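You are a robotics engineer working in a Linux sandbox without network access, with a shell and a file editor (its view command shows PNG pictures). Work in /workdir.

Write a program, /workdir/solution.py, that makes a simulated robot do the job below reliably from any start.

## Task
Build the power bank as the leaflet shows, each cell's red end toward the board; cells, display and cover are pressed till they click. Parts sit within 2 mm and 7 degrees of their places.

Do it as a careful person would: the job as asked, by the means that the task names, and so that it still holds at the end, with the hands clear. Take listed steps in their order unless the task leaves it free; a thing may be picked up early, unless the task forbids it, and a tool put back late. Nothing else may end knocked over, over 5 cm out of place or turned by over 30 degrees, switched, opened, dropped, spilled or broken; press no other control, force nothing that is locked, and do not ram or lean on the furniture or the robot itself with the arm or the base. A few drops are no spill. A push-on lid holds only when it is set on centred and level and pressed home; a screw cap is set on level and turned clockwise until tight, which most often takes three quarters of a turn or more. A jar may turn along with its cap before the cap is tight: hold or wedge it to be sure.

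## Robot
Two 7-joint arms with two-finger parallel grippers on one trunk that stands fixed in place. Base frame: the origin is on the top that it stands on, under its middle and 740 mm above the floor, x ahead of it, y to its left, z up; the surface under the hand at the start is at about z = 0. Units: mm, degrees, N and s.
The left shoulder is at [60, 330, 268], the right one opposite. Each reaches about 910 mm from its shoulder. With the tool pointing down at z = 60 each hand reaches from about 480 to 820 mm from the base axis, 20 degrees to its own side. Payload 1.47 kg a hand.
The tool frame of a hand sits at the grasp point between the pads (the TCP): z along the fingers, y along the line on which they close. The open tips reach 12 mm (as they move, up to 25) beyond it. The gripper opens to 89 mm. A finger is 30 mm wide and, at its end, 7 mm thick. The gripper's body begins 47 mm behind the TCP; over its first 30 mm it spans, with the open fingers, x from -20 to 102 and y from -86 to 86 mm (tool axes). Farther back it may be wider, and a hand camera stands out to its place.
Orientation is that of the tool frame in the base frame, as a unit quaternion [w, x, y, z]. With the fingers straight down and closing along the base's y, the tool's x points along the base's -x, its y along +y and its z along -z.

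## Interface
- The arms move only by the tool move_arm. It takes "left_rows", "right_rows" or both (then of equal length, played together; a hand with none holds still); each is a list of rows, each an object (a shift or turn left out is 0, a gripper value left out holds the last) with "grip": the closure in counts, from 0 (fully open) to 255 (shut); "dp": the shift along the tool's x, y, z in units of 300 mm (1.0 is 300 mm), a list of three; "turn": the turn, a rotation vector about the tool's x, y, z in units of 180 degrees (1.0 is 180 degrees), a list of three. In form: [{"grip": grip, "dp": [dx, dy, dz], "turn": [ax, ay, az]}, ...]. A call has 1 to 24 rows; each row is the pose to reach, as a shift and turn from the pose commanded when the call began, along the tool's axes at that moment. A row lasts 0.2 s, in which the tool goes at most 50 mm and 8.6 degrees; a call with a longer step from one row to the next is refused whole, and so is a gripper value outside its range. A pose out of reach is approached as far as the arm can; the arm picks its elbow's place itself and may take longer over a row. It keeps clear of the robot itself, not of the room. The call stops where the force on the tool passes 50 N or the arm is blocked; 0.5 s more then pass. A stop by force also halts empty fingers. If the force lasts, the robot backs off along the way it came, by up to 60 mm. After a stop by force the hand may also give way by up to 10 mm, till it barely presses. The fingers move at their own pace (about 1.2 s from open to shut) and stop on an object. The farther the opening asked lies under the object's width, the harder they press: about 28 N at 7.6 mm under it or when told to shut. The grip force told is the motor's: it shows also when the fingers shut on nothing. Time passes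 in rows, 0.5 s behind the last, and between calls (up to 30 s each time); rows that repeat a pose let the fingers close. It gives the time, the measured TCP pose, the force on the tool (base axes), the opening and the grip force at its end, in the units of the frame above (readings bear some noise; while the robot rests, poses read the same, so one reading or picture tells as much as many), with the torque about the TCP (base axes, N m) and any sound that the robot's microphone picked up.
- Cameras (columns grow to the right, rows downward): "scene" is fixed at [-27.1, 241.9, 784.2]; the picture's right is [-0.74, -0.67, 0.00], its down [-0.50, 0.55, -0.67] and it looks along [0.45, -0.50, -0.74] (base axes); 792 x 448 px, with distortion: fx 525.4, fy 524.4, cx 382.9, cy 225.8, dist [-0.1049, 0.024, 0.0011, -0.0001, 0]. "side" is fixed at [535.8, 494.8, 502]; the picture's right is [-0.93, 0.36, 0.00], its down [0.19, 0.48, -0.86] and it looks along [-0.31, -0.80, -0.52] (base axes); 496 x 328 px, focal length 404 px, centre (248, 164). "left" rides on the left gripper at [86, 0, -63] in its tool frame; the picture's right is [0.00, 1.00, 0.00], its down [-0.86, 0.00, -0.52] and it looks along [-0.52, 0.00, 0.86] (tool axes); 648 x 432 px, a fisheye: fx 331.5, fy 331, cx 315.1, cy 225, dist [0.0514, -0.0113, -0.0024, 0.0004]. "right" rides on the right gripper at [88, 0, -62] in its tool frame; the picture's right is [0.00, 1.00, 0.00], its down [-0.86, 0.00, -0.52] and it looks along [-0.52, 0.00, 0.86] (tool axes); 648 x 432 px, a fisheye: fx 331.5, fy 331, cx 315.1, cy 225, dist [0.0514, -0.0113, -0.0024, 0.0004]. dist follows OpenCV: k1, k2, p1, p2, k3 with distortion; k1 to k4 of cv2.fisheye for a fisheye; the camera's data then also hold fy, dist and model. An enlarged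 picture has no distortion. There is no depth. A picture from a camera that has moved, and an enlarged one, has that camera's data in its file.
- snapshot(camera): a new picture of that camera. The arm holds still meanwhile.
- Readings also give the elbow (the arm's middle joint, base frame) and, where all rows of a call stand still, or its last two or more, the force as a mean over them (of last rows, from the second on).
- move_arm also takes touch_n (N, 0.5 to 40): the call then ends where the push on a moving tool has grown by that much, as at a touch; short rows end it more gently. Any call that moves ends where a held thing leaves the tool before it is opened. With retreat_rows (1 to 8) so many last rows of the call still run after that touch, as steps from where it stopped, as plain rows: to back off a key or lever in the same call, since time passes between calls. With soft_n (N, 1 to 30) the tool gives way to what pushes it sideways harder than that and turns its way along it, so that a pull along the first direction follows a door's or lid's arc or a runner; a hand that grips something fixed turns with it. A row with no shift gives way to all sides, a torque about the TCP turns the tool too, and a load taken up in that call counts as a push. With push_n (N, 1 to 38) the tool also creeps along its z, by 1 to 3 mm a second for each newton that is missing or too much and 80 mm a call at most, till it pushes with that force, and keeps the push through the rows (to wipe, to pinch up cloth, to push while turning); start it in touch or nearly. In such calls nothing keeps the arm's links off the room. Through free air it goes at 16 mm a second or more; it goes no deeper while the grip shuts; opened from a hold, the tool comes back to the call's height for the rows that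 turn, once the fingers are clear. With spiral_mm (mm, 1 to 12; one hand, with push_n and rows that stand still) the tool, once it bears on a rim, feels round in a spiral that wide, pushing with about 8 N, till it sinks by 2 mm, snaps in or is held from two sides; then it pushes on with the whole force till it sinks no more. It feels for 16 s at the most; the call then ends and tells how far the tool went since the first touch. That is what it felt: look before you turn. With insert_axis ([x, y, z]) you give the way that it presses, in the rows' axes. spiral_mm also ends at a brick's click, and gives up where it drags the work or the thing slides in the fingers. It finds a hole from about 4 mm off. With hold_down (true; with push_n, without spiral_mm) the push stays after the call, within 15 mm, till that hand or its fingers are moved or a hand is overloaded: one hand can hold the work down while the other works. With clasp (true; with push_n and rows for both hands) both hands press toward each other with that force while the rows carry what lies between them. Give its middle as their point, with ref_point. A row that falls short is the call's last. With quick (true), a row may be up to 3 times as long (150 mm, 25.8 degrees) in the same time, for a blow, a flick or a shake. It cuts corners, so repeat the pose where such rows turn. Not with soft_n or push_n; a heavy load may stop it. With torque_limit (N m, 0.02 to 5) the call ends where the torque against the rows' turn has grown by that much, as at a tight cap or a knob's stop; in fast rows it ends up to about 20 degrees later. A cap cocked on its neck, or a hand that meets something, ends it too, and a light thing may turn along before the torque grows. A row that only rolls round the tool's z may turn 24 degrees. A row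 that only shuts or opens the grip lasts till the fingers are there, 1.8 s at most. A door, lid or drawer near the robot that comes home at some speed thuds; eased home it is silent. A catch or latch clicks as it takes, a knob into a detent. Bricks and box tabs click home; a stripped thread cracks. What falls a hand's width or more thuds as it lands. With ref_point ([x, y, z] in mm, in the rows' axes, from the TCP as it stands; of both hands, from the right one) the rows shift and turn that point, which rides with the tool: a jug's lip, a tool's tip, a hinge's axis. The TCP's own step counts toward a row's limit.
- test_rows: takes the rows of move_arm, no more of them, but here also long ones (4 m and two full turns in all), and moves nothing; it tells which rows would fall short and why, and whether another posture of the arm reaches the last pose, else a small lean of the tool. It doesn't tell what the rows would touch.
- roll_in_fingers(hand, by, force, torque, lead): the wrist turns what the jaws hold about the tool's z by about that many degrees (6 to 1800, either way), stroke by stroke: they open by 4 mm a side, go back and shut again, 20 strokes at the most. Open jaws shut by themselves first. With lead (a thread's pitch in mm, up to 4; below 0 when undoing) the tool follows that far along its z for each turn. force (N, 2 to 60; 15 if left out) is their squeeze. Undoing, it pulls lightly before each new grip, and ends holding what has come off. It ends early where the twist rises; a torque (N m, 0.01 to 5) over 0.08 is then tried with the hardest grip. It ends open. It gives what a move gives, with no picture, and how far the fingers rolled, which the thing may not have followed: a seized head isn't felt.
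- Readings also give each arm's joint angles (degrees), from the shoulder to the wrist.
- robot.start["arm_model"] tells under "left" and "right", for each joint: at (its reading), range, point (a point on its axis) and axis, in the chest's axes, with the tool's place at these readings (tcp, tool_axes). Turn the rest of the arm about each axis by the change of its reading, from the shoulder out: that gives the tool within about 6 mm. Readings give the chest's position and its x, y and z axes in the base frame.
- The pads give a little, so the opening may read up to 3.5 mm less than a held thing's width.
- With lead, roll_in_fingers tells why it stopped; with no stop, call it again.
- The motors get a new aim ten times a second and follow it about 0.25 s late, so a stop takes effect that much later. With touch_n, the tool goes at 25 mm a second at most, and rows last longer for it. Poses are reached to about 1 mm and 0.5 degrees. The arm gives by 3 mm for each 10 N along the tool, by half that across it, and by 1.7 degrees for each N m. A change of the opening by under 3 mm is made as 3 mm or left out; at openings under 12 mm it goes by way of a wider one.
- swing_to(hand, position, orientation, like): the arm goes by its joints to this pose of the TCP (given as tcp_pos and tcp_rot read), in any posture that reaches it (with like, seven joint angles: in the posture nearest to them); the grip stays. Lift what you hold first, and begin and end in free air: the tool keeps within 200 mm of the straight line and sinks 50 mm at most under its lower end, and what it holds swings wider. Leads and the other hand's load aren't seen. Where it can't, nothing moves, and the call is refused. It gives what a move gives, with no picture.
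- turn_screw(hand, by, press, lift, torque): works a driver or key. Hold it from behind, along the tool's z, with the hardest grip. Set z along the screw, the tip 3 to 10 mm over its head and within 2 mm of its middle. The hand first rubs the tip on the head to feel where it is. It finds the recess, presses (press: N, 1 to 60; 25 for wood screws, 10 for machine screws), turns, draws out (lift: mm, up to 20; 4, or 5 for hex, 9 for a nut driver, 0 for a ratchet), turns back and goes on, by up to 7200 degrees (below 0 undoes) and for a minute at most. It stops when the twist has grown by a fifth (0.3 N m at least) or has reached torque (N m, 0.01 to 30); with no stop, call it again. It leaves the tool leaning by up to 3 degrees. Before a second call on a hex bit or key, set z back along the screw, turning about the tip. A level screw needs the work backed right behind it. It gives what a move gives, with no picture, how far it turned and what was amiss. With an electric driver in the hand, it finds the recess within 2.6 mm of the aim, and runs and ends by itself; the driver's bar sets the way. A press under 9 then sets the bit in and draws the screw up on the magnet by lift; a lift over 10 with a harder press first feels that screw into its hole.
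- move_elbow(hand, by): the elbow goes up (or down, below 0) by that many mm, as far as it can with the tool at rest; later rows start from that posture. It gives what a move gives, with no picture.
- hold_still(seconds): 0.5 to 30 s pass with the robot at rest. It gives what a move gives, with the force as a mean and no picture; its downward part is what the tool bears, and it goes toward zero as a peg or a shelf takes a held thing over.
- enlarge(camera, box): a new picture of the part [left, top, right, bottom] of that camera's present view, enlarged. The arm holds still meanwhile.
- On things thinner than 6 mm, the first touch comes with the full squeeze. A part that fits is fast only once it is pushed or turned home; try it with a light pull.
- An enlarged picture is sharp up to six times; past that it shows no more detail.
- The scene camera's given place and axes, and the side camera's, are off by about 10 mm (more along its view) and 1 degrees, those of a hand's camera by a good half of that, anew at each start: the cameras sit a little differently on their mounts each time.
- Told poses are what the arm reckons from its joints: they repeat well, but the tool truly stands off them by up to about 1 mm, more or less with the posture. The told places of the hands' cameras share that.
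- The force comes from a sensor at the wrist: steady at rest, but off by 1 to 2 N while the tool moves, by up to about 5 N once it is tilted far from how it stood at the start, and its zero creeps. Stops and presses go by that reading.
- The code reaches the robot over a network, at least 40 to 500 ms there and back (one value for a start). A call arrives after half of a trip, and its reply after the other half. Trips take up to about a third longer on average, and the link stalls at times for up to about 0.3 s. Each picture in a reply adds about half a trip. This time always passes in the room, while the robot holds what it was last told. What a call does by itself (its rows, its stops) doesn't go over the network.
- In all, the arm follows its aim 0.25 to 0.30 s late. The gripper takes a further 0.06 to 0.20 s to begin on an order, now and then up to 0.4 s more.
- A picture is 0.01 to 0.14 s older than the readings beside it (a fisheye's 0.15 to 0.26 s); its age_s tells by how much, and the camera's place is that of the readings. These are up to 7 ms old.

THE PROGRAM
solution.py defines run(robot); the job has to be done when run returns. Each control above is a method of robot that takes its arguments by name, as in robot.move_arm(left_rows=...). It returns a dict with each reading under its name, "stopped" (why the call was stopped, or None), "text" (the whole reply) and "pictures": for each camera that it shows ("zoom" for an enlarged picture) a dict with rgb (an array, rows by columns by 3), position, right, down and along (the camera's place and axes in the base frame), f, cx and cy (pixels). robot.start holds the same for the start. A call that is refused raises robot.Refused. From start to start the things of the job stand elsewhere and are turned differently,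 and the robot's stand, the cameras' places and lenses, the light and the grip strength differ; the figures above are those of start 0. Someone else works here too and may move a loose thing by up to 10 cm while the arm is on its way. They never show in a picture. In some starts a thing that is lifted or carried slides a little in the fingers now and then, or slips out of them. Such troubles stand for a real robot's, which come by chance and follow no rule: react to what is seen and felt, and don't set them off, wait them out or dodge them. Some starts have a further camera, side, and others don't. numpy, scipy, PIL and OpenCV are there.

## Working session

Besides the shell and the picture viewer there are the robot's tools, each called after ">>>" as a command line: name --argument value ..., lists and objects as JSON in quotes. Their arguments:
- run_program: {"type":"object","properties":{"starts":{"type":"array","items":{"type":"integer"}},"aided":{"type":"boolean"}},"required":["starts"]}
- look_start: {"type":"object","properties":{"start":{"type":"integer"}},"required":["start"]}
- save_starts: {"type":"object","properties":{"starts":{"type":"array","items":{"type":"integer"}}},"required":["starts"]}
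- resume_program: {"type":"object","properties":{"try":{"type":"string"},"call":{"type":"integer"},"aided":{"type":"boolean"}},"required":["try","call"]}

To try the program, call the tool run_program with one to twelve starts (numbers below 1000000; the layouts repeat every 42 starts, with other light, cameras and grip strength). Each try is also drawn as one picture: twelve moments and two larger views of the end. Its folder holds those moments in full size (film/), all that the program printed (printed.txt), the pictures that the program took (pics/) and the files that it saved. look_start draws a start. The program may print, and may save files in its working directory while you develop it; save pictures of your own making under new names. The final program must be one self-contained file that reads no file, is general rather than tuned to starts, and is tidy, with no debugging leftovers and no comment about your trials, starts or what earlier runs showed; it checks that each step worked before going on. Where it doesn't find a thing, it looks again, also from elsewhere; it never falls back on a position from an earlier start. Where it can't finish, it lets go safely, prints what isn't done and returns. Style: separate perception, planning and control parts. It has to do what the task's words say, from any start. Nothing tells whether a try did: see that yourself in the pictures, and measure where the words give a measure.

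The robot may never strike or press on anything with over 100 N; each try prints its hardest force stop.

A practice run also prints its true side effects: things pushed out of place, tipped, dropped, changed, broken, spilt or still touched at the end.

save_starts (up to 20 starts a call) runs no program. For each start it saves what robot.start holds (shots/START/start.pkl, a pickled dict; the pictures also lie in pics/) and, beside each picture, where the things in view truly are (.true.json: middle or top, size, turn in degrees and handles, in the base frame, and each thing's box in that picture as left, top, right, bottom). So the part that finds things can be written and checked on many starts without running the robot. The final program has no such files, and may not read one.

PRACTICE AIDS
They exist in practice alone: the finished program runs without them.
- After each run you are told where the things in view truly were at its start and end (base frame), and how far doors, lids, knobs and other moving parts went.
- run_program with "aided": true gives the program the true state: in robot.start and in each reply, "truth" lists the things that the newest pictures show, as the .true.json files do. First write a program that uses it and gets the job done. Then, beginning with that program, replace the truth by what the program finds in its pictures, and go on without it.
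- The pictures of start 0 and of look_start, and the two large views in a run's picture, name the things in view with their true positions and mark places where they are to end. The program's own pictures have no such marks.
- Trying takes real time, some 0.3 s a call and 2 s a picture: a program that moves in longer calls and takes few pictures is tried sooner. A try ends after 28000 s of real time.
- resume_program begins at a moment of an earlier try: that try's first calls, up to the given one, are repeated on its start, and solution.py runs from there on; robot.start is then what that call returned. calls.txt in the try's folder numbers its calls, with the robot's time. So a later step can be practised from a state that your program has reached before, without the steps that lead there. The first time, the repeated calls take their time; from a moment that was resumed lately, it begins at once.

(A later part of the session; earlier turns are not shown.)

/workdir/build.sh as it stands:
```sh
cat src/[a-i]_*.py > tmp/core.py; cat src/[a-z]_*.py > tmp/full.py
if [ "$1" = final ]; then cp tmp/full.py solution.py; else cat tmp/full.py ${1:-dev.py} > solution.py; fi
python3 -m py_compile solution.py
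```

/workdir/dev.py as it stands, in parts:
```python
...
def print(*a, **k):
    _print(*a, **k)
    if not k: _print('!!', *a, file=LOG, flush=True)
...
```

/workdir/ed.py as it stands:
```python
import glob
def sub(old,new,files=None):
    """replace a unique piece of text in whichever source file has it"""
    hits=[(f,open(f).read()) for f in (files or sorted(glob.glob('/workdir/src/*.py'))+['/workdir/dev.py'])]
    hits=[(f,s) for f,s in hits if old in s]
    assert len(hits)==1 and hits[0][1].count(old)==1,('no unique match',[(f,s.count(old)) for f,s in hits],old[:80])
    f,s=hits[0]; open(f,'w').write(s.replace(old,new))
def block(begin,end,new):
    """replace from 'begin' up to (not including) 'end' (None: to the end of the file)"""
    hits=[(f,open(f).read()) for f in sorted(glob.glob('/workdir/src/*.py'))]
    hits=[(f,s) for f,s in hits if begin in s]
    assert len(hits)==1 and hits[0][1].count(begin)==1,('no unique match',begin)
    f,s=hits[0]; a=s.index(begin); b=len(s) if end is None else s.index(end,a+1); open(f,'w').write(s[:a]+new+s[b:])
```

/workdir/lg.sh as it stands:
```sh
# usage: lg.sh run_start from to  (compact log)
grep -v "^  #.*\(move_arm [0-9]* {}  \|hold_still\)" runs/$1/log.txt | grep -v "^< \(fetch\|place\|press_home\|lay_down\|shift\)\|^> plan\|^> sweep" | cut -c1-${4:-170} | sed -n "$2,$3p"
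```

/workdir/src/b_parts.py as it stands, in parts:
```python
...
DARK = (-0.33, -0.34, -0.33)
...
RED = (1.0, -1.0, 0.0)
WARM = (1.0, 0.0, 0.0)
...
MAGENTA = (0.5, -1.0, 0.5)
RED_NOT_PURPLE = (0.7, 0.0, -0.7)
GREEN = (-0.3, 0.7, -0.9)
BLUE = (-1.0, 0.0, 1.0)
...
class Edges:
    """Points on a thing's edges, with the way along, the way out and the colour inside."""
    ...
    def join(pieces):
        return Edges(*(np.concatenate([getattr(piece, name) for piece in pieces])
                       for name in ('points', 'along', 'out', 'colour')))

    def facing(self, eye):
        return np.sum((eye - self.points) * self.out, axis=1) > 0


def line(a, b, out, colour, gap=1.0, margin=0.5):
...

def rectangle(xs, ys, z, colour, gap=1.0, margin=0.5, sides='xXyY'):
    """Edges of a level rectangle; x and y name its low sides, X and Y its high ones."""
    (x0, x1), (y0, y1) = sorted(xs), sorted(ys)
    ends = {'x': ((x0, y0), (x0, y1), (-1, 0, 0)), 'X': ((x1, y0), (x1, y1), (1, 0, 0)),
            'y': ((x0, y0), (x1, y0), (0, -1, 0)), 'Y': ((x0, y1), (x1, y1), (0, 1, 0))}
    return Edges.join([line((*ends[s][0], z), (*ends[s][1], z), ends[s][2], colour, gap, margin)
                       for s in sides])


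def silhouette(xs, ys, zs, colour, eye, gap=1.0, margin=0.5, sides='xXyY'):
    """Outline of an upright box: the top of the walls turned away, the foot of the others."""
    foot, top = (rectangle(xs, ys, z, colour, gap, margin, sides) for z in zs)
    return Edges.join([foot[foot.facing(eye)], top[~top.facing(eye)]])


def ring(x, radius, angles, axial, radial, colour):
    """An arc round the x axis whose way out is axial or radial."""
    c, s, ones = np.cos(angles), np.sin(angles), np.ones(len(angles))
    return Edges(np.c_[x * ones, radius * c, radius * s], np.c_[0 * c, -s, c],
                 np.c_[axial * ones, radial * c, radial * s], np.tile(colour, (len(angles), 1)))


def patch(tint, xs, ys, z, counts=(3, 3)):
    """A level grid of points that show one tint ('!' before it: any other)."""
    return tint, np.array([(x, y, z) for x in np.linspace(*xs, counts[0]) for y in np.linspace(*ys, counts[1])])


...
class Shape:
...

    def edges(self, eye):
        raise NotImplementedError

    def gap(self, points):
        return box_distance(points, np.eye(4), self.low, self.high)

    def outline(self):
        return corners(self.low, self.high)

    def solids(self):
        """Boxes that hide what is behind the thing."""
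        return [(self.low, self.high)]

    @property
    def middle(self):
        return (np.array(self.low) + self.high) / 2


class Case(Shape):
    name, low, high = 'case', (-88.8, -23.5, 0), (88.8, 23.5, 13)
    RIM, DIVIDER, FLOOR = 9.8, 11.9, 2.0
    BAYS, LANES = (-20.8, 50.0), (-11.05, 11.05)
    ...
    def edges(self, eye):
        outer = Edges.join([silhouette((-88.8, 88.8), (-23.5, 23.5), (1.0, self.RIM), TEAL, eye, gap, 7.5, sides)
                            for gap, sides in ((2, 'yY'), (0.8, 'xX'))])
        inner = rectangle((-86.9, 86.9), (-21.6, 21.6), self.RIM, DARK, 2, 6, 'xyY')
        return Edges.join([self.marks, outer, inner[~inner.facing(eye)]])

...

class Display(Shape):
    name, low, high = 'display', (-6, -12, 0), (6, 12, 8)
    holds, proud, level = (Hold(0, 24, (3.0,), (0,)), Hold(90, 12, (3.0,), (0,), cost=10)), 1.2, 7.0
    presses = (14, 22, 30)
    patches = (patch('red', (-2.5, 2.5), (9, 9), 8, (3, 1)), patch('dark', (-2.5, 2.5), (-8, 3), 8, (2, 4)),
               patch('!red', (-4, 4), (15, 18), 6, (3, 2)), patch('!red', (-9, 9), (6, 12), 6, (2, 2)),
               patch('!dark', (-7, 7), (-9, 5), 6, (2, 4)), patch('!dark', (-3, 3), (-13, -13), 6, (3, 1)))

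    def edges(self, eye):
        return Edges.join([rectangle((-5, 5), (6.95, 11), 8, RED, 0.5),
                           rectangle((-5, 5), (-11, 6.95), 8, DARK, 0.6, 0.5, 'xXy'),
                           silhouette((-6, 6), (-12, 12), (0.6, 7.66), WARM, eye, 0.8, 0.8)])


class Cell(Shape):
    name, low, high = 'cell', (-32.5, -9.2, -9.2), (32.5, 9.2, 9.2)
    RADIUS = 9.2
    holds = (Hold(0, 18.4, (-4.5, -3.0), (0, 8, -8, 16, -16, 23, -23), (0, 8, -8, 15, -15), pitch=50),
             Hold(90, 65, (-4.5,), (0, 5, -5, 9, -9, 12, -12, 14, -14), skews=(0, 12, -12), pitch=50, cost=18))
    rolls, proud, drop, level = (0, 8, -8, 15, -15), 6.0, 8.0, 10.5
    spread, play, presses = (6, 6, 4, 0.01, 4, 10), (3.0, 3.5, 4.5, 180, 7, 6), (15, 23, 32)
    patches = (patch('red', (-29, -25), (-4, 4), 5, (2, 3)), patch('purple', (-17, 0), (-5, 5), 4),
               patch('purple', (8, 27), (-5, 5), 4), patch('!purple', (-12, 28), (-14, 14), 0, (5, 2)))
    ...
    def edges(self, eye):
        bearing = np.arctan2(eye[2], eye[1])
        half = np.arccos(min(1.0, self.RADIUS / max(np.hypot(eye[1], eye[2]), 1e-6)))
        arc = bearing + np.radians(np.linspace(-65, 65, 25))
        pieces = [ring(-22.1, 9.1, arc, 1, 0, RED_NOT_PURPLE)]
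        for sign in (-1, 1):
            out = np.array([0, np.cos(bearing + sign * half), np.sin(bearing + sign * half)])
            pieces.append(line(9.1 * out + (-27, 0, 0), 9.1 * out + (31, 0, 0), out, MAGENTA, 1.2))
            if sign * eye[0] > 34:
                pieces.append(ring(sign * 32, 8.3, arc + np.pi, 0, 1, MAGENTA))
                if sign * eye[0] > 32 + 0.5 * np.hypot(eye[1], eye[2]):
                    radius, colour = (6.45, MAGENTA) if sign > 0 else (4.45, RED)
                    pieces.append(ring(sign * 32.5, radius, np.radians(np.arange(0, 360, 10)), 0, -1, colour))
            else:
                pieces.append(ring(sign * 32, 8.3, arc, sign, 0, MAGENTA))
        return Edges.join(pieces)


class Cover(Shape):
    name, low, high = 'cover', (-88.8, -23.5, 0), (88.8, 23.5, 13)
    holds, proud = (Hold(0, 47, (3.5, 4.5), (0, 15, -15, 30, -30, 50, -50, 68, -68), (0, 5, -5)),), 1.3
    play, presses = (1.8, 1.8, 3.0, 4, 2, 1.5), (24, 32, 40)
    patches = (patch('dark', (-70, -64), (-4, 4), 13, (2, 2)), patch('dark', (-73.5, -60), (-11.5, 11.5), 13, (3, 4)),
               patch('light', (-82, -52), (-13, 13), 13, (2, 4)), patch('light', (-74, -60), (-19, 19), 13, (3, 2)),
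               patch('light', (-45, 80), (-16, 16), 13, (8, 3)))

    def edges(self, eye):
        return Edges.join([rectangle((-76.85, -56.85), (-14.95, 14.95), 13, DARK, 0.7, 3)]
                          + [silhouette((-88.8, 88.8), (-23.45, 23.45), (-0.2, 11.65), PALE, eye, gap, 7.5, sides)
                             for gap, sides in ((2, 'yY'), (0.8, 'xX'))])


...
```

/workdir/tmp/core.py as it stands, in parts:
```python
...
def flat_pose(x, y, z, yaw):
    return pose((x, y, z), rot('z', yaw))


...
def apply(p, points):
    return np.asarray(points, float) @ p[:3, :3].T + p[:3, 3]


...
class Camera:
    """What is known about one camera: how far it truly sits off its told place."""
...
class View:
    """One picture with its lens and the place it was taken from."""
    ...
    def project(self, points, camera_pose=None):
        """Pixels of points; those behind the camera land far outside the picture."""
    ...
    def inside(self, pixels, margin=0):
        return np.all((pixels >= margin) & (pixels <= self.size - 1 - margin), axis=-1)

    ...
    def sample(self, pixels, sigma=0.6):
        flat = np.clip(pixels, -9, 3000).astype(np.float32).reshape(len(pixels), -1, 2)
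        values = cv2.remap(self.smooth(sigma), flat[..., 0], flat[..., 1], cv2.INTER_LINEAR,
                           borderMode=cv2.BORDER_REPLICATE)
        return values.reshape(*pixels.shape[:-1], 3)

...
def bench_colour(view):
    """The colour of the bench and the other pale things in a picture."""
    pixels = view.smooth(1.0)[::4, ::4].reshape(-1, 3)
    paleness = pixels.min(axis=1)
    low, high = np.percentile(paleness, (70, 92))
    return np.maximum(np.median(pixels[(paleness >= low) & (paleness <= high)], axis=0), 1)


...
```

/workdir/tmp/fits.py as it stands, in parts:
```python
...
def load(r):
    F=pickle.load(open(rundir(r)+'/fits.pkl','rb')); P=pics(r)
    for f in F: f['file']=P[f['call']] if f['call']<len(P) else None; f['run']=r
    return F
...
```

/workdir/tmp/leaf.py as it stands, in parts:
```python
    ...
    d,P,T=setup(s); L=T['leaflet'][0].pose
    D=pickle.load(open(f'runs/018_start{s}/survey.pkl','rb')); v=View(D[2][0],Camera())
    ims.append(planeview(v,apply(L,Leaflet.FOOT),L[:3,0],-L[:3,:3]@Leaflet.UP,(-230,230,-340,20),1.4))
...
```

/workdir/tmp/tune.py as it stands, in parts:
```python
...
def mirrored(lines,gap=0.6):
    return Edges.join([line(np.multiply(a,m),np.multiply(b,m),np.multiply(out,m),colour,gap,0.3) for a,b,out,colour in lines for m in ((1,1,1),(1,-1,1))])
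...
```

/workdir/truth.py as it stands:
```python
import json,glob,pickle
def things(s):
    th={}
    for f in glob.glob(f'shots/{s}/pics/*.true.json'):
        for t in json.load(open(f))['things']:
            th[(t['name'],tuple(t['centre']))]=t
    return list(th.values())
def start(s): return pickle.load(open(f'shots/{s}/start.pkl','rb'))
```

```bash
cd /workdir && python3 - <<'EOF'
from ed import *
block('''    def edges(self, eye):
        pieces = []
        for sign, side in ((-1, 'y'), (1, 'Y')):''','class Display(Shape):','''    def edges(self, eye):
        """The two USB shells, the black blocks and frame behind them, and the foot of the green board."""
        lines = [((-11.5, 3.26, 6.8), (-4, 3.26, 6.8), (0, -1, 0), WARM)]
        outer = mirrored([((-11.5, 17.6, 6.8), (-4, 17.6, 6.8), (0, 1, 0), WARM),
                          ((-1, 17.8, 6.8), (11.5, 17.8, 6.8), (0, 1, 0), DARK)])
        if eye[0] < 0:
            lines += [((-3.45, 4, 6.8), (-3.45, 17, 6.8), (1, 0, 0), WARM),
                      ((11.9, 14.8, 6.65), (11.9, 17.4, 6.65), (1, 0, 0), DARK),
                      ((11.9, 0, 6.7), (11.9, 13, 6.7), (1, 0, 0), DARK),
                      ((-12.5, 0, 0), (-12.5, 17.5, 0), (-1, 0, 0), GREEN)]
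        else:
            lines += [((-3.45, 4, 7.3), (-3.45, 17, 7.3), (1, 0, 0), WARM),
                      ((-12.2, 4, 7.15), (-12.2, 17, 7.15), (-1, 0, 0), WARM),
                      ((12.3, 0, 0), (12.3, 17.5, 0), (1, 0, 0), GREEN)]
        if eye[0] < -12.5 - 0.3 * eye[2]:
            lines += [((-12.5, 5.5, 4.1), (-12.5, 15.7, 4.1), (0, 0, -1), BLUE),
                      ((-12.5, 16.7, 2.2), (-12.5, 16.7, 6), (0, 1, 0), DARK)]
        return Edges.join([mirrored(lines), outer[~outer.facing(eye)]])


''')
sub('''def rectangle(xs, ys, z,''','''def mirrored(lines):
    """Lines, each as (from, to, way out, colour), and their mirror images across y."""
    return Edges.join([line(*(np.multiply(v, (1, sign, 1)) for v in (a, b, out)), colour, 0.6, 0.3)
                       for a, b, out, colour in lines for sign in (1, -1)])


def rectangle(xs, ys, z,''')
block('''        return Edges.join([rectangle((-5, 5), (6.95, 11), 8, RED, 0.5),''','class Cell(Shape):','''        return Edges.join([rectangle((-5, 5), (6.9, 10.95), 7.95, RED, 0.5),
                           rectangle((-4.92, 4.92), (-10.9, 6.95), 7.95, DARK, 0.6, 0.5, 'xXy'),
                           silhouette((-6.03, 6.03), (-12, 12), (0.6, 7.65), WARM, eye, 0.8, 0.8)])


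''')
block('''        pieces = [ring(-22.1, 9.1, arc''','class Cover(Shape):','''        pieces = [ring(-22.0, 9.1, arc, 1, 0, RED_NOT_PURPLE)]
        for sign, rim, pole, colour in ((-1, (-31.6, 8.85), (-32.05, 4.5), RED), (1, (32.2, 8.55), (32.5, 6.45), MAGENTA)):
            out = np.array([0, np.cos(bearing + sign * half), np.sin(bearing + sign * half)])
            pieces.append(line(9.05 * out + (-27, 0, 0), 9.05 * out + (31, 0, 0), out, MAGENTA, 1.2))
            if sign * eye[0] > 34:
                pieces.append(ring(*rim, arc + np.pi, 0, 1, MAGENTA))
            else:
                pieces.append(ring(*rim, arc, sign, 0, MAGENTA))
            if sign * eye[0] > 32 + 0.5 * np.hypot(eye[1], eye[2]):
                pieces.append(ring(*pole, np.radians(np.arange(0, 360, 10)), 0, -1, colour))
        return Edges.join(pieces)


''')
EOF
sh build.sh; cat > tmp/t1.py <<'EOF'
from fits import *
from truth import things
def wide(s):
    for p,tp_,w in pickle.load(open(f'runs/018_start{s}/survey.pkl','rb')):
        if p.get('model'): yield View(p,Camera())
for s in (0,5,9,16,17,26):
    T={t['name']:t for t in things(s)}; o=[]
    for n in ('cell mat','black work mat','small parts mat'):
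        t=T[n]; pl=flat_pose(*t['centre'][:2],3,t['yaw']); pts=apply(pl,patch('',(-t['size'][0]*.35,t['size'][0]*.35),(-t['size'][1]*.35,t['size'][1]*.35),0,(7,7))[1]); r=[]
        for v in wide(s):
            px=v.project(pts)
            if v.inside(px).all() and px[:,1].max()<270: c=np.median(v.sample(px[:,None],1.0)[:,0],0)/bench_colour(v); r.append('%.2f/%.2f'%(c.max(),c[2]/c[0]))
        o.append(n[:5]+' '+' '.join(r))
    print(s,' | '.join(o))
EOF
python3 tmp/t1.py; sh lg.sh 022_start3 1 400 | grep -A60 "#113" | grep -v "scan" | head -56 | cut -c1-140
```

```text
0 cell  0.59/1.23 0.63/1.20 | black 0.38/1.23 0.45/1.20 | small 1.01/2.72 1.10/2.64
5 cell  0.63/1.19 0.63/1.18 | black 0.45/1.16 | small 1.01/2.65 1.00/2.61 1.07/2.69
9 cell  0.70/1.16 | black 0.39/1.56 0.48/1.20 | small 1.04/2.50 1.05/2.54 1.06/2.61
16 cell   | black 0.33/1.19 0.46/1.19 | small 1.01/2.72 1.01/2.69 1.09/2.60
17 cell  0.61/1.19 0.67/1.17 | black 0.43/1.25 0.50/1.28 | small 1.00/2.44 1.10/2.41
26 cell  0.61/1.20 0.59/1.19 | black 0.62/1.51 0.76/1.92 | small 1.06/2.56 1.07/2.66
  #113 move_arm 4 {'touch_n': 4.0}  [361.9 -62.5  41.3] w 35.6 F [-0.1  0.3  0.2]  stopped in row 4 (right hand): the force on the tool chan
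  #114 move_arm 1 {} grip 139 [361.8 -62.5  41.3] w 40.0 F [-0.2  0.2  0.1]    
  fit p38 refit board span 3 q 0.55 n 188 (361.8 -67.5 14.1 | 1.8 -0.3 -90.9) d [ 1.6  0.4  4.2  2.  -0.3 -1. ]
  fit p38 refit board span 12 q 0.77 n 188 (361.9 -76.4 14.8 | 2.9 6.7 -91.2) d [10.6  0.5  4.9  3.2  6.8 -1.4]
  fit p39 refit case span 3 q 0.87 n 566 (361.7 -137.7 3.1 | -0.2 -0.1 -89.9) d [ 0.3  0.3  0.1 -0.  -0.   0. ]
rests_on board [10.3  0.2  4.8  3.2  6.8 -1.5] False
!! board: the board lies askew
rests_on board [10.3  0.2  4.8  3.2  6.8 -1.5] False
> fetch board
< plan 0.2s cost 0 open 47.0 swing False (360.6 -75.6 41.9 | -177.1 6.7 -91.2)
  #119 move_arm 1 {} grip 120 [361.2 -60.3  85.9] w 47.3 F [-0.2  0.4 -0.1]    
  fit p40 refit board span 3 q 0.78 n 188 (361.6 -76.8 14.1 | 3.4 6.5 -92.4) d [ 0.4 -0.4 -0.6  0.7 -0.3 -1.2]
  fit p41 refit case span 3 q 0.87 n 584 (361.7 -137.6 3.1 | -0.2 -0.1 -89.9) d [-0.1 -0.   0.1  0.1 -0.  -0. ]
  fit p42 refit cell span 3 q 0.99 n 171 (441.8 -111.8 12.9 | -0.0 0.3 118.1) d [-0.2 -0.2 -1.   0.   0.2 -0.3]
< plan 0.1s cost 0 open 47.0 swing False (360.0 -75.8 41.2 | -176.6 6.5 -92.4)
  #126 move_arm 9 {'touch_n': 4.0}  [360.3 -76.3  41.4] w 47.3 F [ 0.4  0.  -0.2]   [  2   6  37 151  -2  18 133] 
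  #127 move_arm 1 {} grip 178 [360.  -75.9  42.2] w 24.9 F [-0.7  0.3  0.9]    
  #128 move_arm 1 {} grip 120 [359.9 -75.9  42.1] w 46.9 F [ 0.5  0.4 -0.2]    
!! board: the fingers shut at 25 mm, not on the board
rests_on board [10.8 -0.1  4.1  3.7  6.5 -2.7] False
> fetch board
< plan 0.2s cost 0 open 47.0 swing False (360.0 -75.8 41.2 | 176.6 -6.5 87.6)
  #130 move_arm 1 {} grip 120 [357.6 -80.7  86.3] w 46.9 F [ 0.1  0.2 -0.4]    
  fit p43 refit board span 3 q 0.27 n 198 (364.0 -73.5 15.9 | 2.8 5.3 -97.7) d [-3.6  2.3  1.2 -0.1 -1.5 -5.1]
  fit p43 refit board span 12 q 0.74 n 198 (366.1 -73.3 7.4 | 0.2 17.3 -93.6) d [-2.9  4.  -7.3 -3.  10.7 -1.5]
  fit p44 refit case span 3 q 0.94 n 580 (364.6 -137.6 3.4 | -0.1 -0.1 -91.1) d [ 0.   2.9  0.2  0.  -0.  -1.2]
  fit p45 refit cell span 3 q 0.83 n 207 (441.9 -111.1 12.8 | -0.0 -0.3 118.4) d [ 0.5 -0.4 -0.  -0.  -0.7  0.4]
< plan 0.1s cost 12 open 47.0 swing False (365.8 -77.0 38.2 | 179.8 2.7 86.3)
  #138 move_arm 9 {'touch_n': 4.0}  [365.8 -77.1  38.4] w 46.9 F [-0.5  0.1  0.4]   [ 18   9  22 143 -11  31 -37] 
  #139 move_arm 1 {} grip 178 [365.8 -77.1  38.6] w 36.3 F [-0.2  0.1  0.4]    
> place board
  fit p46 refit_held board span 2 q 0.93 n 130 (365.7 -67.5 46.2 | -1.4 -2.5 -91.1) d [ 1.8 -0.5  0.5 -1.2 -2.7 -0.2]
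  fit p47 refit case span 3 q 0.07 n 287 (363.6 -135.9 4.3 | -0.9 0.3 -91.0) d [-1.7 -1.   1.  -0.7  0.4  0.1]
  fit p47 refit case span 12 q 0.13 n 298 (367.2 -126.5 4.6 | 0.4 -0.7 -85.7) d [-11.1   2.4   1.3   0.6  -0.6   5.4]
!! board: the case is not where it was
  snapshot p48 (300.4 -88.6 299.7 | 179.7 0.4 45.0)
< sweep 0.4s leaflet 0.77 (611.1 -126.5 0.0 | 0.0 0.0 -90.5)
  #149 swing_to 0 {}  [334.3 -49.9  99.5] w 36.3 F [-0.1  0.5 -0.5]   [  5  -3  40 143   3  39  -2] [ -5.  -4.  50. 143.   5.  39.  -4.]
  snapshot p49 (369.0 -186.3 320.4 | 179.9 -44.9 25.3)
< sweep 0.4s leaflet 0.77 (611.1 -126.5 0.0 | 0.0 0.0 -90.5)
  snapshot p50 (399.5 -329.5 299.8 | 179.9 0.1 -0.3)
< sweep 0.3s leaflet 0.77 (611.1 -126.5 0.0 | 0.0 0.0 -90.5)
  snapshot p51 (303.9 -40.0 320.9 | 180.0 -35.1 49.9)
< sweep 0.4s leaflet 0.77 (611.1 -126.5 0.0 | 0.0 0.0 -90.5)
  snapshot p52 (400.9 -328.8 319.8 | -179.7 -40.0 0.3)
< sweep 0.5s leaflet 0.77 (611.1 -126.5 0.0 | 0.0 0.0 -90.5)
  snapshot p53 (174.6 -18.6 279.3 | 179.8 -0.0 69.6)
< sweep 0.4s leaflet 0.77 (611.1 -126.5 0.0 | 0.0 0.0 -90.5)
  snapshot p54 (331.4 -402.4 279.7 | 180.0 0.2 -14.9)
< sweep 0.3s leaflet 0.77 (611.1 -126.5 0.0 | 0.0 0.0 -90.5)
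  snapshot p55 (300.0 -89.5 300.1 | 179.7 -0.2 45.2)
< sweep 0.4s leaflet 0.77 (611.1 -126.5 0.0 | 0.0 0.0 -90.5)
  snapshot p56 (368.5 -186.8 319.2 | -179.9 -44.6 24.7)
< sweep 0.5s leaflet 0.77 (611.1 -126.5 0.0 | 0.0 0.0 -90.5)
  snapshot p57 (400.4 -329.3 299.6 | -179.9 -0.0 0.2)
< sweep 0.4s leaflet 0.77 (611.1 -126.5 0.0 | 0.0 0.0 -90.5)
```

```bash
cd /workdir && ls && wc -l src/*.py dev.py && cat build.sh && cat src/j_task.py
```

```text
__pycache__
build.sh
build_ex.sh
dev.py
ed.py
ex.py
lg.sh
lib0.py
mkcore.sh
mont.py
pics
runs
shots
show.py
solution.py
src
start0
tmp
truth.py
  116 src/a_head.py
  311 src/b_parts.py
  214 src/d_fit.py
  103 src/e_find.py
   64 src/f_arm.py
  280 src/g_plan.py
  169 src/h_grips.py
  190 src/i_hand.py
  410 src/j_task.py
   62 dev.py
 1919 total
cat src/[a-i]_*.py > tmp/core.py; cat src/[a-z]_*.py > tmp/full.py
if [ "$1" = final ]; then cp tmp/full.py solution.py; else cat tmp/full.py ${1:-dev.py} > solution.py; fi
python3 -m py_compile solution.py


# ======================================================================== task

class Scout:
    """Finds the things with the hand camera and keeps track of where they lie."""
    VANTAGES = ((45, 340, 300, 0), (25, 340, 320, 45), (0, 340, 300, 0), (50, 380, 320, 35),
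                (0, 340, 320, 40), (70, 330, 280, 0), (-15, 280, 280, 0))
    SETTLED = (3, 3, 0.4, 0.4, 0.4, 3)    # how far the case may be off while nobody has moved it
    IN_HAND = (3, 1, 2, 1.5, 5, 1.5)      # how far a held part may be off, its y across the fingers

    def __init__(self, pilot):
        self.pilot, self.hand, self.planner = pilot, pilot.hand, pilot.planner
        self.ground, self.leaflet_score = Ground(), 0.0
        self.loose = []    # the things on the bench, the case among them
        self.built = []    # the parts in the case: each shape with its place there

    # ---- what is known

    def known(self, shape):
        return [thing for thing in self.loose if thing.shape is shape]

    @property
    def case(self):
        if not self.known(CASE):
            raise Trouble('the case is out of sight')
        return self.known(CASE)[0]

    def things(self, without=None):
        """All that lies on the bench; without the case, also without what is in it."""
        loose = [thing for thing in self.loose if thing is not without]
        return (*loose, *(Thing(shape, case.pose @ place) for case in loose if case.shape is CASE
                          for shape, place in self.built))

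    def lacking(self, shape):
        """How many things of a shape are still to be found."""
        needed = [CASE, *(part for part, _ in STEPS[len(self.built):])].count(shape)
        return needed - len(self.known(shape)) - (self.pilot.load.shape is shape)

    # ---- looking from where the hand is

    def close_up(self, shape, place, margin, subject=None):
        """An enlarged picture of a thing that knows what else may hide it."""
        view = self.hand.zoom(apply(place, shape.outline()), margin)
        if view is not None:
            others = [thing for thing in self.things() if thing is not subject]
            if shape is CASE and not self.known(CASE):
                others += [Thing(part, place @ seat) for part, seat in self.built]
            if self.pilot.held not in (None, subject):
                others.append(self.pilot.carried)
            view.blockers += [(thing.pose, *box) for thing in others for box in thing.shape.solids()]
        return view

    def refit(self, thing):
        """Measure a thing anew; tells whether it is still about where it was. If not, it is forgotten."""
        shape = thing.shape
        view = self.close_up(shape, thing.pose, 12, thing)
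        fit = locate(view, shape, thing.pose, 3, 3, self.SETTLED if shape is CASE else None)
        if not fit.good(0.7):
            fit = max(fit, locate(view, shape, thing.pose, 12, 15), key=lambda f: f.quality - 0.1 * (f is not fit))
        if fit.good():
            thing.pose = fit.pose
        else:
            self.loose.remove(thing)
        return fit.good()

    def confirm(self, thing):
        if not self.refit(thing):
            raise Trouble(f'the {thing.shape.name} is not where it was')

    def refit_held(self):
        """Measure how the held part sits in the fingers."""
        self.hand.settle()
        self.pilot.check_hold()
        held, guess = self.pilot.held, self.pilot.carried.pose
        view = self.close_up(held.shape, guess, 10, held)
        axis = int(abs(held.place[1, 1]) > 0.7)
        spread = np.array(self.IN_HAND)[[0, 1, 2, 3, 4, 5] if axis else [1, 0, 2, 4, 3, 5]]
        spread[3] = min(spread[3], held.shape.spread[3])
        fit = locate(view, held.shape, guess, 2, 3, spread, axis)
        if not fit.good(0.7):
            fit = max(fit, locate(view, held.shape, guess, 10, 20, spread, axis),
                      key=lambda f: f.quality - 0.1 * (f is not fit))
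        if not fit.good(0.5):
            raise Trouble(f'the {held.shape.name} does not sit in the fingers as it should')
        held.place = inverse(self.hand.pose) @ fit.pose

    def vacant(self, points, shape, anywhere):
        """Which points may belong to a thing not yet found; 'anywhere' lets it lie on other things."""
        room = self.planner.room
        things = [thing for thing in self.things() if thing.shape is shape or not anywhere]
        gaps = [thing.gap(np.c_[points[:, :2], np.full(len(points), thing.middle[2])]) for thing in things]
        if room.leaflet:
            gaps.append(room.leaflet.gap(points) + 8)
        bench = box_distance(points, np.eye(4), (*BENCH[0], -99), (*BENCH[1], 99))
        return np.min([10 - bench, room.base_gap(points) + 5, *gaps], axis=0) > 2

    def scan(self, view, shapes, anywhere=False):
        """Seek the lacking things in a view by their colours, and check each find in a close-up."""
        if view is None:
            return
        tint_map = TintMap(view)
        for shape in filter(self.lacking, shapes):
            def allowed(points):
                return self.vacant(points, shape, anywhere)

            for guess, _ in tint_map.propose(shape, allowed, self.lacking(shape) + 2):
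                if self.lacking(shape) and allowed(guess[None, :3, 3])[0]:
                    close = self.close_up(shape, guess, 14)
                    fit = locate(close, shape, guess, 8, 12 * 30 / max(30, shape.high[0]))
                    if fit.good() and (shape is not CELL or red_end_first(close, fit.pose)):
                        self.loose.append(Thing(shape, fit.pose))
        return tint_map

    def sweep(self, shapes, thorough=False):
        """Seek the lacking things from where the hand is; thoroughly, in enlarged pictures."""
        view = self.hand.snapshot()
        self.ground.add(view)
        tint_map = self.scan(view, shapes, thorough)
        if self.leaflet_score < 0.5:
            for place, score in tint_map.propose(LEAFLET, lambda points: points[:, 0] > 400, 1):
                if score > max(self.leaflet_score, 0.28):
                    self.planner.room.leaflet, self.leaflet_score = Thing(LEAFLET, place), score
        small = [shape for shape in shapes if shape in (BOARD, DISPLAY)]
        spots = [thing.middle for thing in self.loose if thing.shape in (BOARD, DISPLAY)]
        if thorough:
            spots += [(x, y, 5) for x in range(90, 600, 160) for y in range(-400, 180, 160)]
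        for spot in np.array(spots, float):
            if any(map(self.lacking, small)) and view.inside(view.project(spot), 30):
                self.scan(self.hand.zoom([spot], 105), small, thorough)

    # ---- looking from elsewhere

    def find(self, shapes):
        """Go from vantage to vantage until the leaflet and all things of these shapes are found."""
        for thorough, spot in itertools.product((False, True), self.VANTAGES):
            if self.leaflet_score and not any(map(self.lacking, shapes)):
                return
            if self.pilot.go_to_any([vantage(self.planner, *spot)], self.things()):
                self.sweep(shapes, thorough)
        missing = [shape.name for shape in shapes if self.lacking(shape)]
        if missing:
            raise Trouble('not found: ' + ', '.join(missing))

    def go_and_see(self, point, distance_mm=170):
        tools = looks_at(self.planner, self.hand.mount, self.pilot.load, point, distance_mm)
        return self.pilot.go_to_any(sorted(tools[:9], key=lambda tool: angle_between(tool, self.hand.pose)),
                                    self.things())

    def calibrate(self):
        """Learn how the camera sits on the hand, from views of the case from many sides."""
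        case, sightings = self.case, []
        for tool in most_varied(looks_at(self.planner, self.hand.mount, self.pilot.load, case.middle, 195), 8):
            if self.pilot.go_to_any([tool], self.things()):
                view = self.close_up(CASE, case.pose, 20, case)
                fit = locate(view, CASE, case.pose, 16, 4, (9, 9, 9, 3, 3, 9))
                if fit.good():
                    sightings.append((view, fit.pose))
        if len(sightings) >= 5:
            case.pose, residual = calibrate(self.hand.camera, sightings)
            if residual < 2.5:
                self.leaflet_score = 0.0
                return
        self.hand.camera.error[:] = 0
        self.loose.remove(case)
        raise Trouble('the views of the case disagree')


class Builder:
    """Takes the leaflet's steps. Each pass does what the known state asks for, so troubles only cost a pass."""
    SHAPES = (CASE, COVER, CELL, BOARD, DISPLAY)
    PLAIN_GRIP = 22.0    # a part that has no grip this plain is first laid somewhere else
    PATIENCE = 9         # troubles that one step may meet

    def __init__(self, robot):
        self.hand, self.spare = Hand(robot, 'right'), Hand(robot, 'left')
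        arm, self.spare_arm = Arm(robot.start, 'right'), Arm(robot.start, 'left')
        self.planner = Planner(arm, Room(arm.shoulder, self.spare_arm.shoulder))
        self.pilot = Pilot(self.hand, self.planner)
        self.scout = Scout(self.pilot)
        self.calibrated, self.checked_case = False, None
        self.failed_grips, self.clicks = [], 0

    def build(self):
        """Tells whether all steps were done."""
        park(self.spare, self.spare_arm)
        scout, troubles = self.scout, 0
        while len(scout.built) < len(STEPS) and troubles <= self.PATIENCE:
            try:
                if self.advance(*self.step):
                    troubles = 0
            except Trouble as trouble:
                troubles += 1
                print(f'{self.step[0].name}: {trouble}')
                self.recover()
        return len(scout.built) == len(STEPS)

    @property
    def step(self):
        """The next part's shape and its seat in the case; the display's seat follows the board."""
        shape, seat = STEPS[len(self.scout.built)]
        if shape is DISPLAY:
            board = self.scout.built[0][1]
            seat = flat_pose(*board[:2, 3], Case.BOARD_SEAT[2, 3], yaw_of(board)) @ Board.DISPLAY_SEAT
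        return shape, seat

    def advance(self, shape, seat):
        """Do the next thing toward a step; tells whether the step is done."""
        scout = self.scout
        if not self.calibrated:
            scout.find([CASE])
            scout.calibrate()
            self.calibrated = True
            scout.find(self.SHAPES)
        scout.find([CASE, shape])
        if self.pilot.held:
            self.place(shape, seat)
            return False
        for part in scout.known(shape):
            if self.rests_on(part, seat):
                self.press_home(part, seat)
                return True
        self.make_case_workable()
        self.fetch(shape, seat)
        return False

    def recover(self):
        """Come clear of whatever the hand is near."""
        try:
            if self.hand.pose[2, 3] < 70:
                self.pilot.back_off()
            self.pilot.check_hold()
        except Trouble as trouble:
            print(trouble)

    def finish(self):
        """Lay down what is still held and take the hand away."""
        try:
            if self.pilot.held:
                self.lay_down(self.spare_places(self.pilot.carried))
            self.pilot.go_to_any([raised(self.planner.hub, 100), self.planner.hub], self.scout.things())
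        except Trouble as trouble:
            print(trouble)

    # ---- taking

    def plan(self, thing, releases, limit=np.inf):
        grips = [grip for grip in all_grips(thing, self.hand.pose) if grip.cost <= limit and not any(
            distance(grip.tool, tool) < 5 and angle_between(grip.tool, tool) < 5 for tool in self.failed_grips)]
        return plan_transfer(self.planner, self.pilot.here, thing, grips, self.scout.things(thing), releases)

    def take(self, thing, releases, limit=np.inf):
        """Take a thing by a grip that suits one of releases(load); tells whether there was such a grip."""
        pilot, scout, hand = self.pilot, self.scout, self.hand
        plan = self.plan(thing, releases, limit)
        for _ in range(4):
            if plan is None:
                return False
            pilot.begin(plan.begin, scout.things())
            hand.set_width(plan.grip.opening)
            pilot.make(Move(plan.grip.hover, pilot.load, scout.things(), free=True))
            scout.confirm(thing)
            for other in list(scout.loose):
                if other is not thing and other.gap(apply(plan.grip.tool, (0, 0, 20))) < plan.grip.opening / 2 + 25:
                    scout.refit(other)
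            plan = self.plan(thing, releases, limit)
            if plan and not plan.begin.swing and distance(plan.grip.hover, hand.pose) < 25 \
                    and angle_between(plan.grip.hover, hand.pose) < 25:
                break
        else:
            raise Trouble(f'no grip of the {thing.shape.name} bears a closer look')
        self.failed_grips.append(plan.grip.tool)
        pilot.close_on(thing, plan.grip)
        self.failed_grips.pop()
        scout.loose.remove(thing)
        pilot.back_off(35)
        pilot.check_hold()
        return True

    def fetch(self, shape, seat):
        """Take a part for its seat; one that lies awkwardly is first laid in the open."""
        scout = self.scout
        parts = sorted(scout.known(shape), key=lambda part: distance(part.pose, scout.case.pose @ seat))
        self.clicks = self.hand.clicks
        for limit in (self.PLAIN_GRIP, np.inf):
            for part in parts:
                if self.take(part, lambda load: self.seat_releases(load, seat, part), limit):
                    return
            for part in parts:
                if self.shift(part, self.spare_places(part)):
                    return
        scout.loose = [thing for thing in scout.loose if thing not in parts]
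        self.failed_grips.clear()
        raise Trouble(f'there is no way to take the {shape.name}')

    # ---- laying things elsewhere

    def spare_places(self, thing):
        yaws = yaw_of(thing.pose) + np.array([0, 50, -50, 100, -100, 180])
        return free_places(self.planner, thing.shape, self.scout.things(), yaws, self.scout.ground)

    def shift(self, thing, places):
        """Lay a thing at one of the places; tells whether there was a way to take it."""
        if not self.take(thing, lambda load: [place @ inverse(load.place) for place in places]):
            return False
        self.lay_down(places)
        return True

    def lay_down(self, places):
        pilot, scout = self.pilot, self.scout
        if not pilot.go_to_any([raised(place @ inverse(pilot.held.place), 35) for place in places[:24]],
                               scout.things()):
            raise Trouble(f'there is no place for the {pilot.held.shape.name}')
        pilot.check_hold()
        pilot.feel_to(raised(self.hand.pose, -39), 4.0)
        scout.loose.append(pilot.let_go())
        scout.confirm(scout.loose[-1])

    def make_case_workable(self):
        """Lay the case elsewhere if the hand has no room to work at it."""
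        case = self.scout.case
        if self.checked_case is not None and distance(self.checked_case, case.pose) < 10:
            return
        self.checked_case = case.pose
        if not workable(self.planner, case.pose):
            places = free_places(self.planner, CASE, self.scout.things(case),
                                 yaw_of(case.pose) + np.array([0, 25, -25, 60, -60, 90]), self.scout.ground)
            self.shift(case, places)

    # ---- building in

    def seat_releases(self, load, seat, part=None):
        return seat_releases(self.planner, load, self.scout.case.pose @ seat, self.scout.things(part))

    def place(self, shape, seat):
        """Bring the held part over its seat, line it up by sight, lower it and let go."""
        pilot, scout, hand = self.pilot, self.scout, self.hand
        releases = self.seat_releases(pilot.held, seat)
        # The cover would hide the case, so it stops beside it for the look.
        asides = (72, -72) if shape is COVER else (0,)
        side = scout.case.pose[:3, 1]
        if not pilot.go_to_any([shifted(tool, aside * side + (0, 0, 35)) for tool in releases for aside in asides],
                               scout.things()):
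            self.lay_down(self.spare_places(pilot.carried))
            raise Trouble(f'there is no way to the seat of the {shape.name}')
        scout.refit_held()
        scout.confirm(scout.case)
        for _ in range(3):
            pilot.make(Move(raised(self.release(seat), 8), pilot.held, scout.things(), free=shape is COVER))
            scout.refit_held()
            if shape is not COVER:
                scout.confirm(scout.case)
            release = self.release(seat)
            hand.straight(raised(release, 4), 3.0)
            if pilot.feel_to(raised(release, -0.3), 4.0, 1.5) < 2.8:
                break
        else:
            raise Trouble(f'the {shape.name} does not go down into its seat')
        pilot.check_hold()
        part = pilot.let_go()
        part.pose = scout.case.pose @ raised(seat, shape.proud)
        scout.loose.append(part)
        scout.confirm(part)
        if shape is not COVER:
            scout.confirm(scout.case)
        if not self.rests_on(part, seat):
            raise Trouble(f'the {shape.name} lies askew')

    def release(self, seat):
        releases = self.seat_releases(self.pilot.held, seat)
        if not releases:
            self.lay_down(self.spare_places(self.pilot.carried))
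            raise Trouble('the fingers have no room at the seat')
        return min(releases, key=lambda tool: angle_between(tool, self.hand.pose))

    def rests_on(self, part, seat):
        off = difference(self.scout.case.pose @ seat, part.pose)
        off[2] -= np.clip(off[2], 0, part.shape.proud)
        return np.all(np.abs(off) <= part.shape.play)

    def press_home(self, part, seat):
        """Press a resting part with the shut finger tips until it clicks, and count it as built in."""
        pilot, scout, hand, shape = self.pilot, self.scout, self.hand, part.shape
        if shape.presses:
            resting = Thing(shape, scout.case.pose @ raised(seat, shape.proud))
            hand.set_width(0)
            if not pilot.go_to_any([nudged(tool, (0, 0, -12, 0, 0, 0)) for tool in press_poses(resting, hand.pose)],
                                   scout.things()):
                raise Trouble(f'there is no way to press the {shape.name}')
            above = hand.pose
            for force in shape.presses:
                hand.straight(nudged(above, (0, 0, 9, 0, 0, 0)), 5.0)
                pilot.feel_to(nudged(above, (0, 0, 15 + shape.proud + 0.35 * force, 0, 0, 0)), force, 1.5)
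                if hand.clicks > self.clicks:
                    break
            hand.straight(nudged(above, (0, 0, -30, 0, 0, 0)), 10.0)
            if hand.clicks == self.clicks:
                raise Trouble(f'the {shape.name} did not click')
        scout.loose.remove(part)
        scout.built.append((shape, inverse(scout.case.pose) @ part.pose if shape is BOARD else seat))


def run(robot):
    builder = Builder(robot)
    try:
        done = builder.build()
    finally:
        builder.finish()
    left = [shape.name for shape, _ in STEPS[len(builder.scout.built):]]
    print('The power bank is built.' if done else 'Not built in: ' + ', '.join(left))
```

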